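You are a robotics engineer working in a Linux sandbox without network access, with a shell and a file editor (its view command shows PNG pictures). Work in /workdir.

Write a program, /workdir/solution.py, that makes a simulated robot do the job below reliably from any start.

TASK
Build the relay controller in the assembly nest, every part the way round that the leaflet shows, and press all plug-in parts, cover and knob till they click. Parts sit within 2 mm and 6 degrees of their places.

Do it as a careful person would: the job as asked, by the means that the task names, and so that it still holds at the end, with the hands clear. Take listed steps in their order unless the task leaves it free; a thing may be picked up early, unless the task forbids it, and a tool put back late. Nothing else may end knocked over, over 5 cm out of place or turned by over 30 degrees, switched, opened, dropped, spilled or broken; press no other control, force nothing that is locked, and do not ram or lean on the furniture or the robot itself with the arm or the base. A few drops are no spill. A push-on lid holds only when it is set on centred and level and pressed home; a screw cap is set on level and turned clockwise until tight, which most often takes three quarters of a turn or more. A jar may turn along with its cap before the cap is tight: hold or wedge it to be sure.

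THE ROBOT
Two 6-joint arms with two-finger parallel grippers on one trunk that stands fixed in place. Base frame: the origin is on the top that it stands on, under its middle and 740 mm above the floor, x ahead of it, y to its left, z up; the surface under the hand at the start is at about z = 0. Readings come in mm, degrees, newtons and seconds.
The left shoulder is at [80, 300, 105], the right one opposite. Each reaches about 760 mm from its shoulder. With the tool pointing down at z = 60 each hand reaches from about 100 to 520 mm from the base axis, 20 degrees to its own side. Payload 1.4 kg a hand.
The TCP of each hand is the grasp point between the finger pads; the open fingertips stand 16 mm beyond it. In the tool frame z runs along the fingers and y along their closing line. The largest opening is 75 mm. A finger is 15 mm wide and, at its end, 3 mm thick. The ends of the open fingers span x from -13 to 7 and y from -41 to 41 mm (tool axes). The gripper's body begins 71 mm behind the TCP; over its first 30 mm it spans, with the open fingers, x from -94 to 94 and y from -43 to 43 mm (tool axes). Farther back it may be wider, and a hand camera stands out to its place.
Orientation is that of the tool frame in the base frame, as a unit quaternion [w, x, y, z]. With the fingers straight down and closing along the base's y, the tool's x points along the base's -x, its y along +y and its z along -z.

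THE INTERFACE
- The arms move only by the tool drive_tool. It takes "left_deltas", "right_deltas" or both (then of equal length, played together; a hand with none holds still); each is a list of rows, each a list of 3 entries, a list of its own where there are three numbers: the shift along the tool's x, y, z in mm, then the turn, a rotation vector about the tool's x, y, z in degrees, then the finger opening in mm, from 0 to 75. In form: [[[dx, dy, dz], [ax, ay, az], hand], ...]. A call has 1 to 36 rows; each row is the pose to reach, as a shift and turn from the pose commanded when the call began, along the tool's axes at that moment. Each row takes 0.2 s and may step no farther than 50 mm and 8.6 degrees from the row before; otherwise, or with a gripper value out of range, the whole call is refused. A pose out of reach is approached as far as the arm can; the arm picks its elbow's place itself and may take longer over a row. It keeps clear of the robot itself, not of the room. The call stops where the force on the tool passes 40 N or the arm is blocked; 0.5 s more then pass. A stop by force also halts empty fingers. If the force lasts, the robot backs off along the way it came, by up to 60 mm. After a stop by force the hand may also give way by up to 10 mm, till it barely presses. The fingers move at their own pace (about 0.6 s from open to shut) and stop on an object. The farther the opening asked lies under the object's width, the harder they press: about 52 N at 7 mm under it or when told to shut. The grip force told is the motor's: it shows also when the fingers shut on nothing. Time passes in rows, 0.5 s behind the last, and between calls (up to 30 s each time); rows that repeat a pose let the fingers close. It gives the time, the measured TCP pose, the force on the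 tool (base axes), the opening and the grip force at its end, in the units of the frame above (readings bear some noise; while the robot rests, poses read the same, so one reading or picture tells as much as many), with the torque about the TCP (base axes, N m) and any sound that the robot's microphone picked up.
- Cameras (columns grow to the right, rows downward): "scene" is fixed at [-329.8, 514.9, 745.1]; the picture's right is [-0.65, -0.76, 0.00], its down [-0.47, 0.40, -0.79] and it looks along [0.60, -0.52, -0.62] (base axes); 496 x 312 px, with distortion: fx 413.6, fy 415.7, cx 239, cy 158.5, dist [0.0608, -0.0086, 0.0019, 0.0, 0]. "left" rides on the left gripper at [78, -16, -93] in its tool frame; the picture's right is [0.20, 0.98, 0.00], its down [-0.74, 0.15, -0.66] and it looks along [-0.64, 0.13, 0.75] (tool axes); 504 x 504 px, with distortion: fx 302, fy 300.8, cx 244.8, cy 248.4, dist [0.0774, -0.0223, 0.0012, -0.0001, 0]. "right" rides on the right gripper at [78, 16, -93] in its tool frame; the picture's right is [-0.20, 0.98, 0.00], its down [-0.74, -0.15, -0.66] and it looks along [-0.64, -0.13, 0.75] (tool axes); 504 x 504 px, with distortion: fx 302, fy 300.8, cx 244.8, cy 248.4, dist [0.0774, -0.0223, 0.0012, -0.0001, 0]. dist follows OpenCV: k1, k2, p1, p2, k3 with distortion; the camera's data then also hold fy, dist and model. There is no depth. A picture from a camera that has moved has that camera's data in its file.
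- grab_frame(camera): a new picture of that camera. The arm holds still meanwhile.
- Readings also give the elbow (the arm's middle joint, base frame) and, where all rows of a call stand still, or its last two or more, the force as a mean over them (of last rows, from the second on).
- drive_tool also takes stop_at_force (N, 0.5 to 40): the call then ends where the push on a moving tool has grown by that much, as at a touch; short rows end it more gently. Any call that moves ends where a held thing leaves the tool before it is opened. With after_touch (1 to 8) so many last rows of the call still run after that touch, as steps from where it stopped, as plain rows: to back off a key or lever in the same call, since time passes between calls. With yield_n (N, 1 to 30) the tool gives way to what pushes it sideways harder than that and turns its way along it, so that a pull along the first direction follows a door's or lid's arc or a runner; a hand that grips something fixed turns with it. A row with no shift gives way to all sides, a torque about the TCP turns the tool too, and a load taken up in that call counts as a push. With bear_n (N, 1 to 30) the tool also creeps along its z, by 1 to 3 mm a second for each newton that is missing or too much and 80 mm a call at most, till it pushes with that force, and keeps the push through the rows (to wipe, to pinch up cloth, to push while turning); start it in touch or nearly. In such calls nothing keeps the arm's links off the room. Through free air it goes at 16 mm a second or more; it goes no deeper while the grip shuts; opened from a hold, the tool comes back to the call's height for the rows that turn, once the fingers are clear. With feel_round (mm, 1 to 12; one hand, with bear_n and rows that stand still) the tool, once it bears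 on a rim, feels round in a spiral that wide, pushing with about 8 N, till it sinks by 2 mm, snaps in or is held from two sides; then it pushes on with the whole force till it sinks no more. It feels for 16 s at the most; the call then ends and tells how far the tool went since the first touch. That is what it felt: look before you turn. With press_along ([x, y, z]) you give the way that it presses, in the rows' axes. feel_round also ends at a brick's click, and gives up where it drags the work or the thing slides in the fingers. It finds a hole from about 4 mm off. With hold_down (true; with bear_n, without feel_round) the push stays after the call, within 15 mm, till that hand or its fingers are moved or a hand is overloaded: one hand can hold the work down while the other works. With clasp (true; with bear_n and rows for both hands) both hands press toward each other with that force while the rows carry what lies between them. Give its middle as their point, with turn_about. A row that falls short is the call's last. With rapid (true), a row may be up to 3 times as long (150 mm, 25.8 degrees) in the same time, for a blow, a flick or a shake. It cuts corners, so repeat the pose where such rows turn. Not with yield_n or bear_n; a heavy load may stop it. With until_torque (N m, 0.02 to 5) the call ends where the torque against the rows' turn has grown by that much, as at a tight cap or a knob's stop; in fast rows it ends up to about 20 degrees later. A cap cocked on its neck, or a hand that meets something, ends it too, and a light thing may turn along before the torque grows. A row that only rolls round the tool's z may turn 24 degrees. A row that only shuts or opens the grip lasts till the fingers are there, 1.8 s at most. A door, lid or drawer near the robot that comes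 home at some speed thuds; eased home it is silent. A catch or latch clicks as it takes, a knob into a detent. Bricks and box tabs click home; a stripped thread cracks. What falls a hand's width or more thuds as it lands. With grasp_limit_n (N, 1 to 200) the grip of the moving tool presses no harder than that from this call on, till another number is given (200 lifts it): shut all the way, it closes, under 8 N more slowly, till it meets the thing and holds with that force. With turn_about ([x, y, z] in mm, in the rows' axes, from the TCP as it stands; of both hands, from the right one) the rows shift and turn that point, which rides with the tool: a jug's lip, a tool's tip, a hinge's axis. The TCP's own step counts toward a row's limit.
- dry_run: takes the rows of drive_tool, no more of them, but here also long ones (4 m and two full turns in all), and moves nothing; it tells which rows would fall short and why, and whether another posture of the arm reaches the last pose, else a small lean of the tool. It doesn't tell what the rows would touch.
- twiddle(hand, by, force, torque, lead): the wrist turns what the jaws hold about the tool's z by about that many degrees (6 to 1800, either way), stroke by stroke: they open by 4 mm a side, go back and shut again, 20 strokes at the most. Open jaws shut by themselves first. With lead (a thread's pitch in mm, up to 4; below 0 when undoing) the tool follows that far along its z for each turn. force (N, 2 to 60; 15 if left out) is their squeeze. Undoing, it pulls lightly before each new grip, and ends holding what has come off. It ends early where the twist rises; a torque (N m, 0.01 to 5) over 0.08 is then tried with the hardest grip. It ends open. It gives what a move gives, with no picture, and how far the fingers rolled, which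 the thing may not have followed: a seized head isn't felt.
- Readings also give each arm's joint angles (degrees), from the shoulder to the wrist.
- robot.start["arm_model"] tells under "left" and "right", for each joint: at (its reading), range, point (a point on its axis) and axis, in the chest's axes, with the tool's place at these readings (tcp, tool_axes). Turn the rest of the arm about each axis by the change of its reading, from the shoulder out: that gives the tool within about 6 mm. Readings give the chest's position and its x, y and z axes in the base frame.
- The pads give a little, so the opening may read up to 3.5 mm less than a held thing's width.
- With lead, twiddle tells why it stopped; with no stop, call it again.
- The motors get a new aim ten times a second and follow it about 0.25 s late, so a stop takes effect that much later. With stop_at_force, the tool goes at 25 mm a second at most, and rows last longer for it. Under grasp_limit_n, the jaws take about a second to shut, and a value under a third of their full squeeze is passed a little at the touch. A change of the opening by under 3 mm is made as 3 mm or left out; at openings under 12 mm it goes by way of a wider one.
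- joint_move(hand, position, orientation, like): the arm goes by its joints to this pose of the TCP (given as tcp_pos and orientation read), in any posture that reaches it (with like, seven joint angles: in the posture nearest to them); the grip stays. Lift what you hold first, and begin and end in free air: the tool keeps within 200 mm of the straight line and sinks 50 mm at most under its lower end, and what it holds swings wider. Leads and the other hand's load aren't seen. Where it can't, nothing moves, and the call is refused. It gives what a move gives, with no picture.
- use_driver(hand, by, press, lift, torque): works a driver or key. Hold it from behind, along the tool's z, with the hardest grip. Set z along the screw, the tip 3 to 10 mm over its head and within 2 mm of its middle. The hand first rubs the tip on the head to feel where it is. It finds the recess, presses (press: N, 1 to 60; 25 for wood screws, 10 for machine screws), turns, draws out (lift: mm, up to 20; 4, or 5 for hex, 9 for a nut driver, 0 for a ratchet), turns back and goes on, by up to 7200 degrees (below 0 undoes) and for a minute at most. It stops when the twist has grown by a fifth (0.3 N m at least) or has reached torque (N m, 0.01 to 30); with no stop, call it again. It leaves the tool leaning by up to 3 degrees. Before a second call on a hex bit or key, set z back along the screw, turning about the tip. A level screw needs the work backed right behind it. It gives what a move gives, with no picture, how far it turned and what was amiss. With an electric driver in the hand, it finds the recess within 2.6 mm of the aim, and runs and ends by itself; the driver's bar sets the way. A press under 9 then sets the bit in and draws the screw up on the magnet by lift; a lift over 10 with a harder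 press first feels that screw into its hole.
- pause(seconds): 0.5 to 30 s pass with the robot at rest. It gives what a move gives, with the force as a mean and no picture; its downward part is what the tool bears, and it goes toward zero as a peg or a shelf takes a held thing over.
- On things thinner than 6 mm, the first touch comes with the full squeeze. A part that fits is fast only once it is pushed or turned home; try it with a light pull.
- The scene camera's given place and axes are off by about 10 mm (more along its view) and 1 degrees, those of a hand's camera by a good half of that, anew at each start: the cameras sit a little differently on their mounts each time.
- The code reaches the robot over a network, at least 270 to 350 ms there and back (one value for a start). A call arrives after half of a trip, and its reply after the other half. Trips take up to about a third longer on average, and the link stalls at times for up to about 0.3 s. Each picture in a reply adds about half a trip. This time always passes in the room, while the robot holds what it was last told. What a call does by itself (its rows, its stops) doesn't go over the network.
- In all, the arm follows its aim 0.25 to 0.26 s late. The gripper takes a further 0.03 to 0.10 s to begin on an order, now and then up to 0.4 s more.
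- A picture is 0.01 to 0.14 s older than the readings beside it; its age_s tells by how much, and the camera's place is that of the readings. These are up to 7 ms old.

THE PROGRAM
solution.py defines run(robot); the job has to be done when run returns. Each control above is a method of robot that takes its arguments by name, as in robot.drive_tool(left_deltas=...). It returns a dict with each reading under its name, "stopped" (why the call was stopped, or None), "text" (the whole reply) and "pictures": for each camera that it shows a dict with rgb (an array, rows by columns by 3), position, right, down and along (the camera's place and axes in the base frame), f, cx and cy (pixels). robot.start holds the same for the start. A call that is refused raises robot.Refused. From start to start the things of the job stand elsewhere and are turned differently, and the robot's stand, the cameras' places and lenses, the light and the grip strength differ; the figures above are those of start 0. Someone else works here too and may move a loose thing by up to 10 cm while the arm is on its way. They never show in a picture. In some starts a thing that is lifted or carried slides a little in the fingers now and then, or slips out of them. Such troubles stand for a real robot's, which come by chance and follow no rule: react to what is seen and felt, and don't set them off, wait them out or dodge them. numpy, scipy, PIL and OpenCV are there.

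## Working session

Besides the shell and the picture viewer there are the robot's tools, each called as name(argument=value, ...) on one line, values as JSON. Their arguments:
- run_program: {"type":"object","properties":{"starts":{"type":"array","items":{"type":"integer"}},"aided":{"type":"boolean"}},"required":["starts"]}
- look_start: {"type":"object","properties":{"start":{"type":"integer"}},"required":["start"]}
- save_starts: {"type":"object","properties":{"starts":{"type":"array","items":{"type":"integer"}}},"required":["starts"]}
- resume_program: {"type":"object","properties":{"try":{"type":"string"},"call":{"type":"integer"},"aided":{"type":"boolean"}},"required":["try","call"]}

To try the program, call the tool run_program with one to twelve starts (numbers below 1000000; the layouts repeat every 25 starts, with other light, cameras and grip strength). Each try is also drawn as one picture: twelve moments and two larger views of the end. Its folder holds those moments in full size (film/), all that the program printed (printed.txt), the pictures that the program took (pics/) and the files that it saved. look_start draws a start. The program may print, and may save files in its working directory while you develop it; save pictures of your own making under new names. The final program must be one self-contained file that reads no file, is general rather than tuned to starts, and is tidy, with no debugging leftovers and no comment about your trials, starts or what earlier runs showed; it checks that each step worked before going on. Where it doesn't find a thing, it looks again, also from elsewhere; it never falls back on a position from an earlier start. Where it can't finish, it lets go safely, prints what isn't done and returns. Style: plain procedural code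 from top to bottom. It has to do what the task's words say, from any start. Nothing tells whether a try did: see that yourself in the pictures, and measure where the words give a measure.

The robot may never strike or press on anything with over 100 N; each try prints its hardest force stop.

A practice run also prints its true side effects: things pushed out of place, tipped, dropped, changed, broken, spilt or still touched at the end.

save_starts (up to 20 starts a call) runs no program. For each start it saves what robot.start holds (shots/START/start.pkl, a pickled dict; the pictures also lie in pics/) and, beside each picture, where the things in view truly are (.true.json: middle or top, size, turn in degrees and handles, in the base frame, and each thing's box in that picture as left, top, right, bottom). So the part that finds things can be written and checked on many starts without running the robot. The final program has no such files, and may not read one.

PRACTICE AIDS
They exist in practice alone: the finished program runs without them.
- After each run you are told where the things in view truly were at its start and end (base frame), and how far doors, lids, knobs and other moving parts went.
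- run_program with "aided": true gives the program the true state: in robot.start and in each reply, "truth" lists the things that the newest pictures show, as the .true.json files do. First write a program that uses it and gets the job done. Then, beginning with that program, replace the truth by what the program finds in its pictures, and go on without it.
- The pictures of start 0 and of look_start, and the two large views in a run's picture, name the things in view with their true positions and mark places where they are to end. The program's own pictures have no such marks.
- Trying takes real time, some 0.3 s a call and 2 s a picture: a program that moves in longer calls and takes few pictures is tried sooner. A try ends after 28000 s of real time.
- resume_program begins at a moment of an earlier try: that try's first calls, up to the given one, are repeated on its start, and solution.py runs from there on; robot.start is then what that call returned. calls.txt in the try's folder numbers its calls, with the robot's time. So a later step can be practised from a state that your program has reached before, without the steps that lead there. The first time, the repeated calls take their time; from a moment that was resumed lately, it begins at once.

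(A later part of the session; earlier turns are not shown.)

```bash
cd /workdir; cat src/10_geometry.py src/20_arms.py src/30_shapes.py src/35_bulk.py
```

```text
"""Builds the relay controller in the assembly nest.

Lengths are in mm and angles in radians unless degrees are named. A pose is a 4 x 4 matrix.
The world frame is the robot's base frame, levelled so that the mat lies at z = 0.
"""
import itertools

import cv2
import numpy as np
from scipy.spatial import ConvexHull
from scipy.spatial.transform import Rotation


# ---------------------------------------------------------------- poses

def pose(rotation=None, place=(0, 0, 0)):
    T = np.eye(4)
    if rotation is not None:
        T[:3, :3] = rotation
    T[:3, 3] = place
    return T


def shift(x=0, y=0, z=0):
    return pose(None, (x, y, z))


def twist(step):
    """The pose of a shift (first three numbers) and a rotation vector (last three)."""
    return pose(Rotation.from_rotvec(step[3:]).as_matrix(), step[:3])


def untwist(T):
    return np.concatenate([T[:3, 3], Rotation.from_matrix(T[:3, :3]).as_rotvec()])


def hinge(axis, angle, place=(0, 0, 0)):
    """A turn about coordinate axis 0, 1 or 2."""
    T = pose(None, place)
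    i, j = (axis + 1) % 3, (axis + 2) % 3
    T[i, i] = T[j, j] = np.cos(angle)
    T[j, i] = np.sin(angle)
    T[i, j] = -T[j, i]
    return T


def pitched(degrees):
    return hinge(1, np.radians(degrees))


def yawed(degrees):
    return hinge(2, np.radians(degrees))


def inverse(T):
    return pose(T[:3, :3].T, -T[:3, :3].T @ T[:3, 3])


def adjoint(T):
    """The matrix that turns a small twist in the frame T into the same twist in T's parent frame."""
    matrix = np.kron(np.eye(2), T[:3, :3])
    matrix[:3, 3:] = np.cross(T[:3, 3], T[:3, :3].T).T
    return matrix


def variances(spread):
    """Three spreads in mm and three in degrees, squared."""
    return np.concatenate([spread[:3], np.radians(spread[3:])]) ** 2.0


def moved(T, points):
    return points @ T[:3, :3].T + T[:3, 3]


def raised(T, height):
    return shift(z=height) @ T


def apart(A, B):
    """Distance in mm and angle in degrees between two poses."""
    step = untwist(inverse(A) @ B)
    return np.linalg.norm(step[:3]), np.degrees(np.linalg.norm(step[3:]))


def unit(vectors):
    return vectors / np.maximum(np.linalg.norm(vectors, axis=-1, keepdims=True), 1e-9)


def nearest_rotation(matrix):
    u, _, vt = np.linalg.svd(matrix)
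    return u @ vt
# ---------------------------------------------------------------- the arms

SIDE = {"left": 1, "right": -1}
OTHER = {"left": "right", "right": "left"}
LOWEST = np.radians([-148, -88, 2, -88, 2, -118])
HIGHEST = np.radians([173, 118, 175, 88, 178, 118])
JOINT_AXES = [2, 1, 1, 1, 0, 2]
SHOULDER, UPPER_ARM, FOREARM, WRIST, HAND = 20, 264, (-60, 0, 245), 74, (44, 0, 166.3)
LINK_MASSES = [(1, (0, 0, 132), 1.4), (2, (-30, 0, 122), 1.0), (3, (0, 0, 37), 0.45),
               (5, (0, 0, 16), 0.4), (5, (9, 0, 86), 0.8)]
MOUNT = {hand: pose(nearest_rotation(np.array([[0.2027 * s, -0.7387, -0.6428], [0.9792, 0.1529 * s, 0.1330 * s],
                                               [0, -0.6564, 0.7544]])), (77.5, -16 * s, -92.8))
         for hand, s in SIDE.items()}
SAG = np.radians([0, 0.035, 0.1, 0.33, 0.66, 0.07])

# What is learnt about each arm: its stand's pose, joint offsets, sag per N m and the camera's seat.
STAND, OFFSETS, GIVE, SEAT = slice(0, 6), slice(6, 12), slice(12, 18), slice(18, 24)

# Everything that the program knows at the moment; filled in by begin().
NOW = {}


def joint_signs(hand):
    return np.array([-SIDE[hand], 1, 1, 1, -SIDE[hand], -SIDE[hand]])


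def chain(hand, q):
    """The frames of the six joints and of the tool, for an arm that is exactly as read."""
    angles = joint_signs(hand) * (q - [0, 0, 0, 0, np.pi / 2, 0])
    places = [(60, 300 * SIDE[hand], 105), (SHOULDER, 0, 0), (0, 0, UPPER_ARM), FOREARM, (0, 0, WRIST), (0, 0, 0)]
    frames = [np.eye(4)]
    for axis, angle, place in zip(JOINT_AXES, angles, places):
        frames.append(frames[-1] @ hinge(axis, angle, place))
    return np.array(frames[1:] + [frames[-1] @ shift(*HAND)])


def unchain(hand, T, slack=0.0):
    """The joint angles of chain() for a tool pose, or None if it is too far off."""
    wrist = T[:3, 3] - T[:3, :3] @ HAND - (60, 300 * SIDE[hand], 105)
    heading = np.arctan2(wrist[1], wrist[0])
    R = hinge(2, -heading)[:3, :3] @ T[:3, :3]
    pitch = np.arctan2(R[0, 2], R[2, 2])
    out = np.hypot(wrist[0], wrist[1]) - SHOULDER - WRIST * np.sin(pitch)
    up = wrist[2] - WRIST * np.cos(pitch)
    forearm = np.hypot(FOREARM[0], FOREARM[2])
    cosine = (out ** 2 + up ** 2 - UPPER_ARM ** 2 - forearm ** 2) / (2 * UPPER_ARM * forearm)
    if abs(cosine) > 1 + slack:
        return None
    bend = np.arccos(np.clip(cosine, -1, 1))
    lean = np.arctan2(out, up) - np.arctan2(forearm * np.sin(bend), UPPER_ARM + forearm * np.cos(bend))
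    elbow = bend - np.arctan2(FOREARM[0], FOREARM[2])
    nod = (pitch - lean - elbow + np.pi) % (2 * np.pi) - np.pi
    angles = [heading, lean, elbow, nod, np.arcsin(np.clip(-R[1, 2], -1, 1)), np.arctan2(R[1, 0], R[1, 1])]
    return joint_signs(hand) * angles + [0, 0, 0, 0, np.pi / 2, 0]


def joint_axes(hand, frames):
    return frames[np.arange(6), :3, JOINT_AXES] * joint_signs(hand)[:, None]


def gravity_torques(hand, q):
    """N m on each joint from the arm's own weight."""
    frames = chain(hand, q)
    axes = joint_axes(hand, frames)
    torques = np.zeros(6)
    for link, centre, mass in LINK_MASSES:
        lever = (frames[link, :3, :3] @ centre + frames[link, :3, 3] - frames[:6, :3, 3])[:link + 1]
        torques[:link + 1] += 0.00981 * mass * (axes[:link + 1, 1] * lever[:, 0] - axes[:link + 1, 0] * lever[:, 1])
    return torques


def reading_error(hand, q):
    learnt = NOW["learnt"][hand]
    return learnt[OFFSETS] + learnt[GIVE] * gravity_torques(hand, q)


def true_chain(hand, q):
    """Where the joints and the tool are in the world when the joints read q."""
    return twist(NOW["learnt"][hand][STAND]) @ chain(hand, q + reading_error(hand, q))


def tool_pose(hand, q=None):
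    return true_chain(hand, NOW["joints"][hand] if q is None else q)[-1]


def camera_seat(hand):
    return MOUNT[hand] @ twist(NOW["learnt"][hand][SEAT])


def wrist_radius(q):
    """How far the wrist is ahead of the shoulder's upright axis; the robot can't follow a path across that axis."""
    upper, fore, last = np.cumsum(q[1:4])
    return SHOULDER + UPPER_ARM * np.sin(upper) + FOREARM[0] * np.cos(fore) + FOREARM[2] * np.sin(fore) + WRIST * np.sin(last)


def spare(q):
    """Degrees left to the nearest joint limit, to the stretched elbow or to the shoulder's axis."""
    return np.degrees(min((q - LOWEST).min(), (HIGHEST - q).min(), q[2] - np.radians(18), (wrist_radius(q) - 55) / 200))


def joints_for(hand, T, margin=2.0):
    """The joint readings at which the tool truly has pose T, or None if that is out of reach."""
    true = unchain(hand, inverse(twist(NOW["learnt"][hand][STAND])) @ T)
    if true is None or spare(true) < margin - 8:
        return None
    q = true - reading_error(hand, true - reading_error(hand, true))
    return q if spare(q) >= margin else None


def read_pose(reply, hand):
    w, x, y, z = reply[hand + "_orientation"]
    return pose(Rotation.from_quat([x, y, z, w]).as_matrix(), reply[hand + "_tcp_pos"])


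def note(reply):
    NOW["reply"] = reply
    NOW["clicks"] += any(sound in str(reply.get("heard")) for sound in ("snap", "click"))
    say("      heard", reply["heard"]) if "heard" in reply else None
    for hand in SIDE:
        NOW["joints"][hand] = unchain(hand, read_pose(reply, hand), slack=1)
        NOW["gap"][hand] = reply[hand + "_finger_gap"]
    return reply


def in_between(hand, path):
    """The joint path cut up into steps that drive_tool takes as rows, slower near both ends."""
    fine = [a + (b - a) * f for a, b in zip(path, path[1:]) for f in np.arange(1, 41) / 40]
    fine = np.array([path[0]] + fine)
    tools = [chain(hand, q)[-1] for q in fine]
    lengths = [max(mm / 44, degrees / 7.8, 1e-6) for mm, degrees in map(apart, tools, tools[1:])]
    way = np.concatenate([[0], np.cumsum(lengths)])
    steps = np.minimum(1.0, np.minimum(np.arange(1, 999) * 0.4, 1))
    count = next(n for n in range(1, 999) if np.minimum(steps[:n], steps[:n][::-1]).sum() >= way[-1])
    marks = np.cumsum(np.minimum(steps[:count], steps[:count][::-1]))
    return list(np.stack([np.interp(marks / marks[-1] * way[-1], way, joint) for joint in fine.T], 1))


def send(rows, opening=None, **options):
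    """Commands rows of joint angles for one or both hands; tells why the motion was cut short, if it was."""
    count = max(map(len, rows.values()))
    for first in range(0, count, 36):
        arguments, ends = {}, {}
        for hand, path in rows.items():
            if opening is not None:
                NOW["opening"][hand] = opening
            back = inverse(chain(hand, NOW["command"][hand])[-1])
            part = [path[min(i, len(path) - 1)] for i in range(first, min(first + 36, count))]
            steps = [untwist(back @ chain(hand, q)[-1]) for q in part]
            arguments[hand + "_deltas"] = [[s[:3].tolist(), np.degrees(s[3:]).tolist(), float(NOW["opening"][hand])]
                                           for s in steps]
            ends[hand] = part[-1]
        reply = note(NOW["robot"].drive_tool(**arguments, **options))
        if reply["stopped"]:
            say("      stopped:", reply["stopped"], reply.get("the %s tool went since the first touch" % hand))
            NOW["command"].update({hand: NOW["joints"][hand] for hand in rows})
            return reply["stopped"]
        NOW["command"].update(ends)
    return None


def restate(hand):
    """Commands the pose that the hand is read at, so that the robot and the program agree on the command."""
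    reply = NOW["reply"]
    NOW["command"][hand] = NOW["joints"][hand]
    note(NOW["robot"].joint_move(hand=hand, position=reply[hand + "_tcp_pos"], orientation=reply[hand + "_orientation"],
                                 like=reply[hand + "_joint angles"]))


def begin(robot):
    NOW.clear()
    NOW.update(robot=robot, joints={}, gap={}, opening={}, things={}, held={}, sightings=[], misses=[], clicks=0, doubt=0,
               chance=np.random.default_rng(0), balance={hand: np.ones(3) for hand in SIDE},
               learnt={hand: np.concatenate([np.zeros(12), SAG, np.zeros(6)]) for hand in SIDE})
    note(robot.start)
    NOW["command"] = dict(NOW["joints"])
    NOW["opening"] = {hand: min(75, round(NOW["gap"][hand])) for hand in SIDE}
# ---------------------------------------------------------------- shapes
# A shape is a set of coloured convex solids with its origin in the middle of its underside.
# Parts share the nest's axes: x along it, away from the yellow mark, and y away from its label.

COLOURS = {"mat": (135, 180, 172), "pale": (205, 205, 205), "dark": (45, 48, 55), "yellow": (230, 198, 55),
           "orange": (205, 120, 42), "red": (200, 55, 50), "teal": (45, 164, 170), "green": (65, 170, 104),
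           "pcb": (40, 105, 85), "blue": (25, 70, 130), "pink": (240, 178, 196),
           "hole": (5, 5, 5), "steel": (180, 185, 188), "digits": (60, 58, 62), "grey": (70, 78, 88)}
PAINTS = list(COLOURS)
PALETTE = np.array(list(COLOURS.values()), float)


def box(x, y, z):
    """Corners of a box; each extent is a pair, or one number for as much to both sides of zero."""
    return list(itertools.product(*[(-e, e) if np.isscalar(e) else e for e in (x, y, z)]))


def span(middle, half):
    return middle - half, middle + half


def drum(x, y, radius, z, sides=20):
    angles = np.arange(sides) * 2 * np.pi / sides
    return [(x + radius * np.cos(a), y + radius * np.sin(a), height) for a in angles for height in z]


def patch(x, y, z):
    return box(x, y, (z - 0.1, z + 0.05))


def pin(half, y, top, tip=(1, 0.4, 1.5)):
    return box(half, y, (tip[2], top + 0.1)) + box(half - tip[0], (y[0] + tip[1], y[1] - tip[1]), (0, 0))


def ring(x, half_x, half_y, profile):
    """Four bars round a rectangle; the profile gives (distance in from the outside, height)."""
    return [bar for s in (-1, 1) for bar in (
        [(x + s * (half_x - d), y, z) for y in (-half_y, half_y) for d, z in profile],
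        [(x + u, s * (half_y - d), z) for u in (-half_x, half_x) for d, z in profile])]


def nest_solids():
    stop = [(0, 8), (7.4, 8), (7.4, 15.3), (2.45, 15.3), (0, 12.8)]
    solids = [(box(124.7, 44.8, (7.9, 8)), "pale"), (patch((-123, -113), 8, 8), "yellow")]
    solids += [([(sx * x, sy * (28.6 + d), z) for x in (62, 110) for d, z in stop], "dark")
               for sx in (-1, 1) for sy in (-1, 1)]
    return solids + [([(sx * (102.6 + d), y, z) for y in ys for d, z in stop], "dark")
                     for sx, ys in ((1, (-28.6, 28.6)), (-1, (10, 28.6)), (-1, (-28.6, -10)))]


def base_solids():
    bars = [box(102, 28, (0, 2))] + ring(0, 102, 28, [(0, 0), (5, 0), (5, 8), (0, 8)])
    bars += ring(0, 99.1, 25.1, [(0, 8), (0, 11.75), (2.1, 13.3), (2.1, 8)])
    bars += [box(span(x, 4), 23.1, (1, 6)) for x in (-74, -25, 25, 74)]
    bars += [drum(x, -16, 2, (1, 9.6), 8) + [(x, -16, 12)] for x in (-74, 74)]
    return [(bar, "grey") for bar in bars] + [(box((-110.7, -102), 7.7, (0.3, 5.4)), "yellow")]


def board_solids():
    solids = [(box(96, 22, (1.5, 1.6)), "blue"), (box(span(-88, 6), 16, (1.6, 18)), "green"),
              (box(span(88, 6), 12.5, (1.6, 18)), "orange"), (box(span(14.4, 10.8), 13.7, (1.6, 26.3)), "dark")]
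    solids += [(box(span(x, 3.5), 15, (1.6, 22)), "dark") for x in (34, 62)]
    rim = [(0, 8), (2.2, 8), (2.2, 9.1), (0.3, 11.3), (0, 11.3)]
    for x, half_x, half_y, slot, ys in [(x, 9.1, 17.2, 4, (-10, 3, 10)) for x in RELAY_XS] + [(FUSE_X, 7.3, 18.8, 3, (-10, 10))]:
        solids += [(bar, "dark") for bar in [box(span(x, half_x), half_y, (1.6, 8))] + ring(x, half_x, half_y, rim)]
        solids += [(patch(span(x, slot), span(y, 1.2), 8), "hole") for y in ys]
    return solids


def cover_solids():
    solids = [(box(102, 28, (0, 13.75)), "pale"), (box(73, 28, (0, 38.3)), "pale"), (patch((-66, 22), 22, 38.3), "blue"),
              (patch((30.3, 66.2), (0.6, 20.6), 38.3), "dark"), (drum(48, -12, 5.3, (38.2, 38.35), 16), "dark")]
    solids += [(patch(x, 17.3, 13.75), "dark") for x in ((80.6, 95.2), (-95.2, -80.6))]
    return solids + [(box(span(-62.8 + 6 * k, 1), 28.05, (16.8, 29.7)), "dark") for k in range(9)]


def relay_solids(paint):
    return ([(box(6.25, 14.5, (6, 30)), paint), (patch(6.2, (-13.7, -8.5), 30), "pale")]
            + [(pin(3.5, span(y, 0.75), 6), "steel") for y in (-10, 3, 10)])


def fuse_solids():
    return [(box(4.7, 16, (5.7, 27)), "red")] + [(pin(3, span(y, 0.5), 5.7), "steel") for y in (-10, 10)]


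def plug_solids(paint, half, prongs, poles):
    solids = [(box(6.4, half, (8.2, 27)), paint)] + [(pin(3, y, 8.2, (0.6, 0.6, 1.2)), paint) for y in prongs]
    for y in (np.arange(poles) - (poles - 1) / 2) * 7.6:
        solids += [(box((6.3, 6.45), span(y, 2.5), (15.4, 20)), "hole"), (drum(0, y, 2.6, (26.9, 27.1), 10), "steel")]
    return solids


def display_solids():
    return [(box(20, 22, (8, 9.6)), "pcb"), (box(15.8, (3, 18.8), (9.6, 20.3)), "steel"), (patch(15.6, (3.2, 18.6), 20.3), "digits"),
            (box(6, (-18, -6), (9.6, 15.2)), "steel"), (drum(0, -12, 2.8, (15.2, 35), 12), "steel"),
            (box(span(-14, 0.5), 12, (0, 8)), "dark"), (box(span(14, 0.5), 12, (0, 8)), "dark")]


def finger_solids(gap):
    sections = [[(x, gap / 2 + y, z) for x in (back, 6.7 - 0.5 * (z == 16)) for y in (inner, outer)]
                for z, back, inner, outer in FINGER]
    return [([(x, s * y, z) for x, y, z in a + b], "dark") for a, b in zip(sections, sections[1:]) for s in (-1, 1)]


def hull(points):
    """The planes and the edges of the convex solid round some points."""
    shell = ConvexHull(points)
    planes, face = np.unique(np.round(shell.equations, 5) + 0.0, axis=0, return_inverse=True)
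    edges = {tuple(sorted(np.delete(corners, k))) for i, corners in enumerate(shell.simplices) for k in range(3)
             if face[i] != face[shell.neighbors[i, k]]}
    return planes, shell.points[np.array(sorted(edges))]


def make_bulk(clouds, step=12.0, padding=0.0):
    """Tables for keeping some convex clouds of points clear of others, by padding at least."""
    clouds = [np.array(cloud, float) for cloud in clouds]
    corners, skin = np.vstack(clouds), []
    for shell in map(ConvexHull, clouds):
        for triangle in shell.points[shell.simplices]:
            count = int(np.ptp(triangle, axis=0).max() / step * 1.5) + 1
            i, j = np.tril_indices(count + 1)
            skin.append(np.column_stack([count - i, i - j, j]) / count @ triangle)
    skin = np.vstack(skin)
    skin = np.vstack([corners, skin[np.unique(np.round(skin / step), axis=0, return_index=True)[1]]])
    middle = (corners.min(0) + corners.max(0)) / 2
    return dict(clouds=clouds, planes=np.array([np.resize(hull(cloud)[0], (12, 4)) for cloud in clouds]) - (0, 0, 0, padding),
                skin=np.vstack([skin.T, np.ones(len(skin))]), middle=np.append(middle, 1), padding=padding,
                radius=np.linalg.norm(corners - middle, axis=1).max() + padding)


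def make_shape(solids, step, body=None, bulk=None):
    """Tables for drawing a shape, for finding it in pictures and for keeping clear of it.

    body is the box that its outline follows; bulk are simpler solids to keep clear of.
    """
    corners = np.vstack([points for points, _ in solids])
    body = corners if body is None else np.array(body, float)
    low, high = body.min(0), body.max(0)
    hulls = [hull(np.array(points, float)) for points, _ in solids]
    shape = dict(planes=np.array([np.vstack([planes] + [(0, 0, 0, -1)] * (24 - len(planes))) for planes, _ in hulls]),
                 paint=np.array([PAINTS.index(paint) for _, paint in solids]), middle=(low + high) / 2, half=(high - low) / 2,
                 corners=np.array(box(*zip(corners.min(0), corners.max(0)))), radius=np.linalg.norm(high - low) / 2)
    shape["bulk"] = make_bulk([shape["corners"]] if bulk is None else bulk, 12 * step)
    dots = []
    for a, b in np.vstack([edges for _, edges in hulls]):
        length = np.linalg.norm(b - a)
        count = max(1, int(length / step))
        along = (np.arange(count)[:, None] + 0.5) / count
        dots.append(np.hstack([a + (b - a) * along, np.tile((b - a) / length, (count, 1)), np.minimum(along, 1 - along) * length]))
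    shape["dots"] = np.vstack(dots)
    return shape


def joined(members):
    """One shape, for fitting only, of several (shape, pose)."""
    dots = [np.hstack([moved(T, shape["dots"][:, :3]), shape["dots"][:, 3:6] @ T[:3, :3].T, shape["dots"][:, 6:]]) for shape, T in members]
    return dict(planes=np.vstack([shape["planes"] @ inverse(T) for shape, T in members]), dots=np.vstack(dots),
                paint=np.concatenate([shape["paint"] for shape, _ in members]), middle=np.zeros(3))


# Finger sections in the tool frame: z, x of the sloping back, and y of the inner and outer face.
FINGER = [(16, -4.4, 0.1, 2.4), (14, -6, 0, 3.1), (0, -18.6, 0.1, 5.5), (-11.5, -28.9, 0.8, 7.6),
          (-30, -45.6, 1.9, 15.4), (-50, -68, 3.1, 23.8), (-62, -94, 4.5, 25)]
RELAY_XS, FUSE_X = (-59, -41, -23), -6.5
LEAFLET = [(x, y, z) for x in (-210, 210) for y, z in ((-96.5, 0), (38, 265), (40, 264), (-94.5, 0))]

SHAPES = {
    "nest": make_shape(nest_solids(), 1.2, box(124.7, 44.8, (0, 8)), [box(124.7, 44.8, (0, 8))] + [s for s, _ in nest_solids()[2:]]),
    "base": make_shape(base_solids(), 1.2, box(102, 28, (0, 10))),
    "board": make_shape(board_solids(), 0.8, box(96, 22, (0, 10)), [box(96, 22, (0, 1.6))] + [s for s, _ in board_solids()[1:6]]
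                        + [box((-68, 1), 18.8, (0, 11.3))]),
    "cover": make_shape(cover_solids(), 1.0, None, [s for s, _ in cover_solids()[:2]]),
    "yellow relay": make_shape(relay_solids("yellow"), 0.5, box(6.25, 14.5, (6, 30))),
    "teal relay": make_shape(relay_solids("teal"), 0.5, box(6.25, 14.5, (6, 30))),
    "fuse": make_shape(fuse_solids(), 0.5, box(4.7, 16, (5.7, 27))),
    "orange plug": make_shape(plug_solids("orange", 12, [(-10, -3.7), (-0.6, 9.8)], 3), 0.5),
    "green plug": make_shape(plug_solids("green", 15.5, [(-13.3, -6.9), (-3.9, 13.4)], 4), 0.5),
    "display": make_shape(display_solids(), 0.5, box(20, 22, (8, 12)), [box(20, 22, (0, 9.6)), box(15.8, (3, 18.8), (9, 20.3)),
                                                                        box(3, span(-12, 3), (9, 35))]),
    "knob": make_shape([(drum(0, 0, 9.75, (0, 15.7)), "dark"), (drum(0, 0, 7.75, (15.6, 15.8)), "pale")], 0.5),
    "tray": make_shape([(box(88, 56, (0, 14)), "pale"), (patch(85, 53, 14), "pink")], 2.0),
    "bin": make_shape([(box(75, 55, (0, 60)), "dark")], 2.0),
    "leaflet": make_shape([(LEAFLET, "pale")], 3.0, None, [LEAFLET + box(210, (0, 96.5), (0, 0))]),
}
PALM = make_shape([(box((-94, 7), 41, (-84, -64)), "dark"), (drum(-44, 0, 31, (-170, -84), 10), "dark")], 20)
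FINGER_SHAPES = {}


def finger_shape(gap):
    gap = -1.4 if gap < 0.5 else round(gap * 4) / 4
    if gap not in FINGER_SHAPES:
        shape = make_shape(finger_solids(gap), 0.7, None, [box(1, 1, 1)])
        shape["dots"] = shape["dots"][(shape["dots"][:, 2] > -46) & (shape["dots"][:, 0] > -42)]
        FINGER_SHAPES[gap] = shape
    return FINGER_SHAPES[gap]
# ---------------------------------------------------------------- keeping clear
# What moves is a list of (bulk, pose). What it must keep clear of is a table of planes, 12 for each convex solid.

LINKS = [(frame, make_bulk([cloud], 45, 8)) for frame, cloud in [
    (0, box(40, 40, (-90, 35))), (1, box(33, 40, (-33, 297))), (2, box(33, 38, 33) + box((-90, -30), 33, (30, 70))),
    (2, box((-90, -30), 36, (30, 275))), (3, box((-98, 35), 33, (20, 105))), (4, box(32, 32, (-30, 60)))]]
FIXTURES = make_bulk([box((14, 86), span(300 * side, 100), (0, 22)) for side in (-1, 1)]
                     + [drum(0, 0, 54, (0, 75), 10), drum(0, 0, 34, (0, 900), 8)], 200, 3)
PILLARS = {hand: make_bulk([drum(60, 300 * side, 60, (0, 420), 10)], 200) for hand, side in SIDE.items()}
FLOOR = make_bulk([box(2000, 2000, (-100, 0))], 4000)
WALL = make_bulk([box(2000, (100, 200), 2000)], 4000)
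MARK = make_bulk([box((-125, -111), 10, (7, 9))])
RAIL = make_bulk([box((-94, 7), 43, (-84, -64)), box((-80, 2), 43, (-102, -84))], 18, 3)
MOTOR = make_bulk([drum(-44, 0, 31, (-170, -100), 10)], 25, 4)
LENS = make_bulk([box(12, 12, (-28, 2))], 10, 3)
STALK = make_bulk([box((-16, 78), 6, (-122, -104))], 15, 3)


def finger_bulks(side):
    sections = [[(x, side * y, z) for x in (back, 6.7) for y in (inner, outer)] for z, back, inner, outer in FINGER + [(-74, -94, 4.5, 25)]]
    clouds = [a + b for a, b in zip(sections, sections[1:])]
    return make_bulk(clouds[:3], 4), make_bulk([clouds[3], clouds[4], clouds[5] + clouds[6]], 12, 1)


FINGERS = [(bulk, side) for side in (-1, 1) for bulk in finger_bulks(side)]


def link_bulks(frames):
    return [(bulk, frames[frame]) for frame, bulk in LINKS]


def gripper_bulks(hand, T, gap):
    """The four pieces of the fingers, then the rest of a gripper whose tool is at T."""
    return ([(bulk, T @ shift(y=side * gap / 2)) for bulk, side in FINGERS]
            + [(RAIL, T), (MOTOR, T), (LENS, T @ camera_seat(hand)), (STALK, T @ shift(y=-10 * SIDE[hand]))])


def held_bulks(hand, T):
    thing = NOW["held"].get(hand)
    return [(SHAPES[thing["kind"]]["bulk"], T @ thing["grip"])] if thing else []


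def arm_bulks(hand, q):
    frames = true_chain(hand, q)
    return gripper_bulks(hand, frames[-1], NOW["gap"][hand]) + held_bulks(hand, frames[-1]) + link_bulks(frames)


def table_of(placed):
    return np.vstack([bulk["planes"] @ inverse(T) for bulk, T in placed])


def surroundings(skip=(), floor=0):
    """The table of the mat, the robot's fixed parts, the wall behind the leaflet and all things at rest but those to skip."""
    things = [t for t in NOW["things"].values() if not any(t is other for other in [*skip, *NOW["held"].values()])]
    return table_of([(FLOOR, shift(z=floor)), (FIXTURES, np.eye(4))] + [(SHAPES[t["kind"]]["bulk"], t["pose"]) for t in things]
                    + [(WALL, t["pose"]) for t in things if t["kind"] == "leaflet"])


def leeways(movers, table, most=30.0):
    """For each solid of a table, about how near the movers come to it, up to most."""
    gaps = np.full(len(table), float(most))
    for bulk, T in movers:
        near = np.flatnonzero((table @ (T @ bulk["middle"])).max(1) < bulk["radius"] + most)
        if len(near):
            gaps[near] = np.minimum(gaps[near], (table[near] @ T @ bulk["skin"]).max(1).min(1) - bulk["padding"])
    return gaps


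def leeway(movers, table, most=30.0):
    return leeways(movers, table, most).min()


def arm_leeways(hand, q, table, most=30.0):
    """leeways() of a whole arm, with those of its hand from its own shoulder and upper arm at the end."""
    movers = arm_bulks(hand, q)
    return np.append(leeways(movers[:-6] + movers[-4:], table, most), leeways(movers[:-6], table_of(movers[-6:-4]), most))
```

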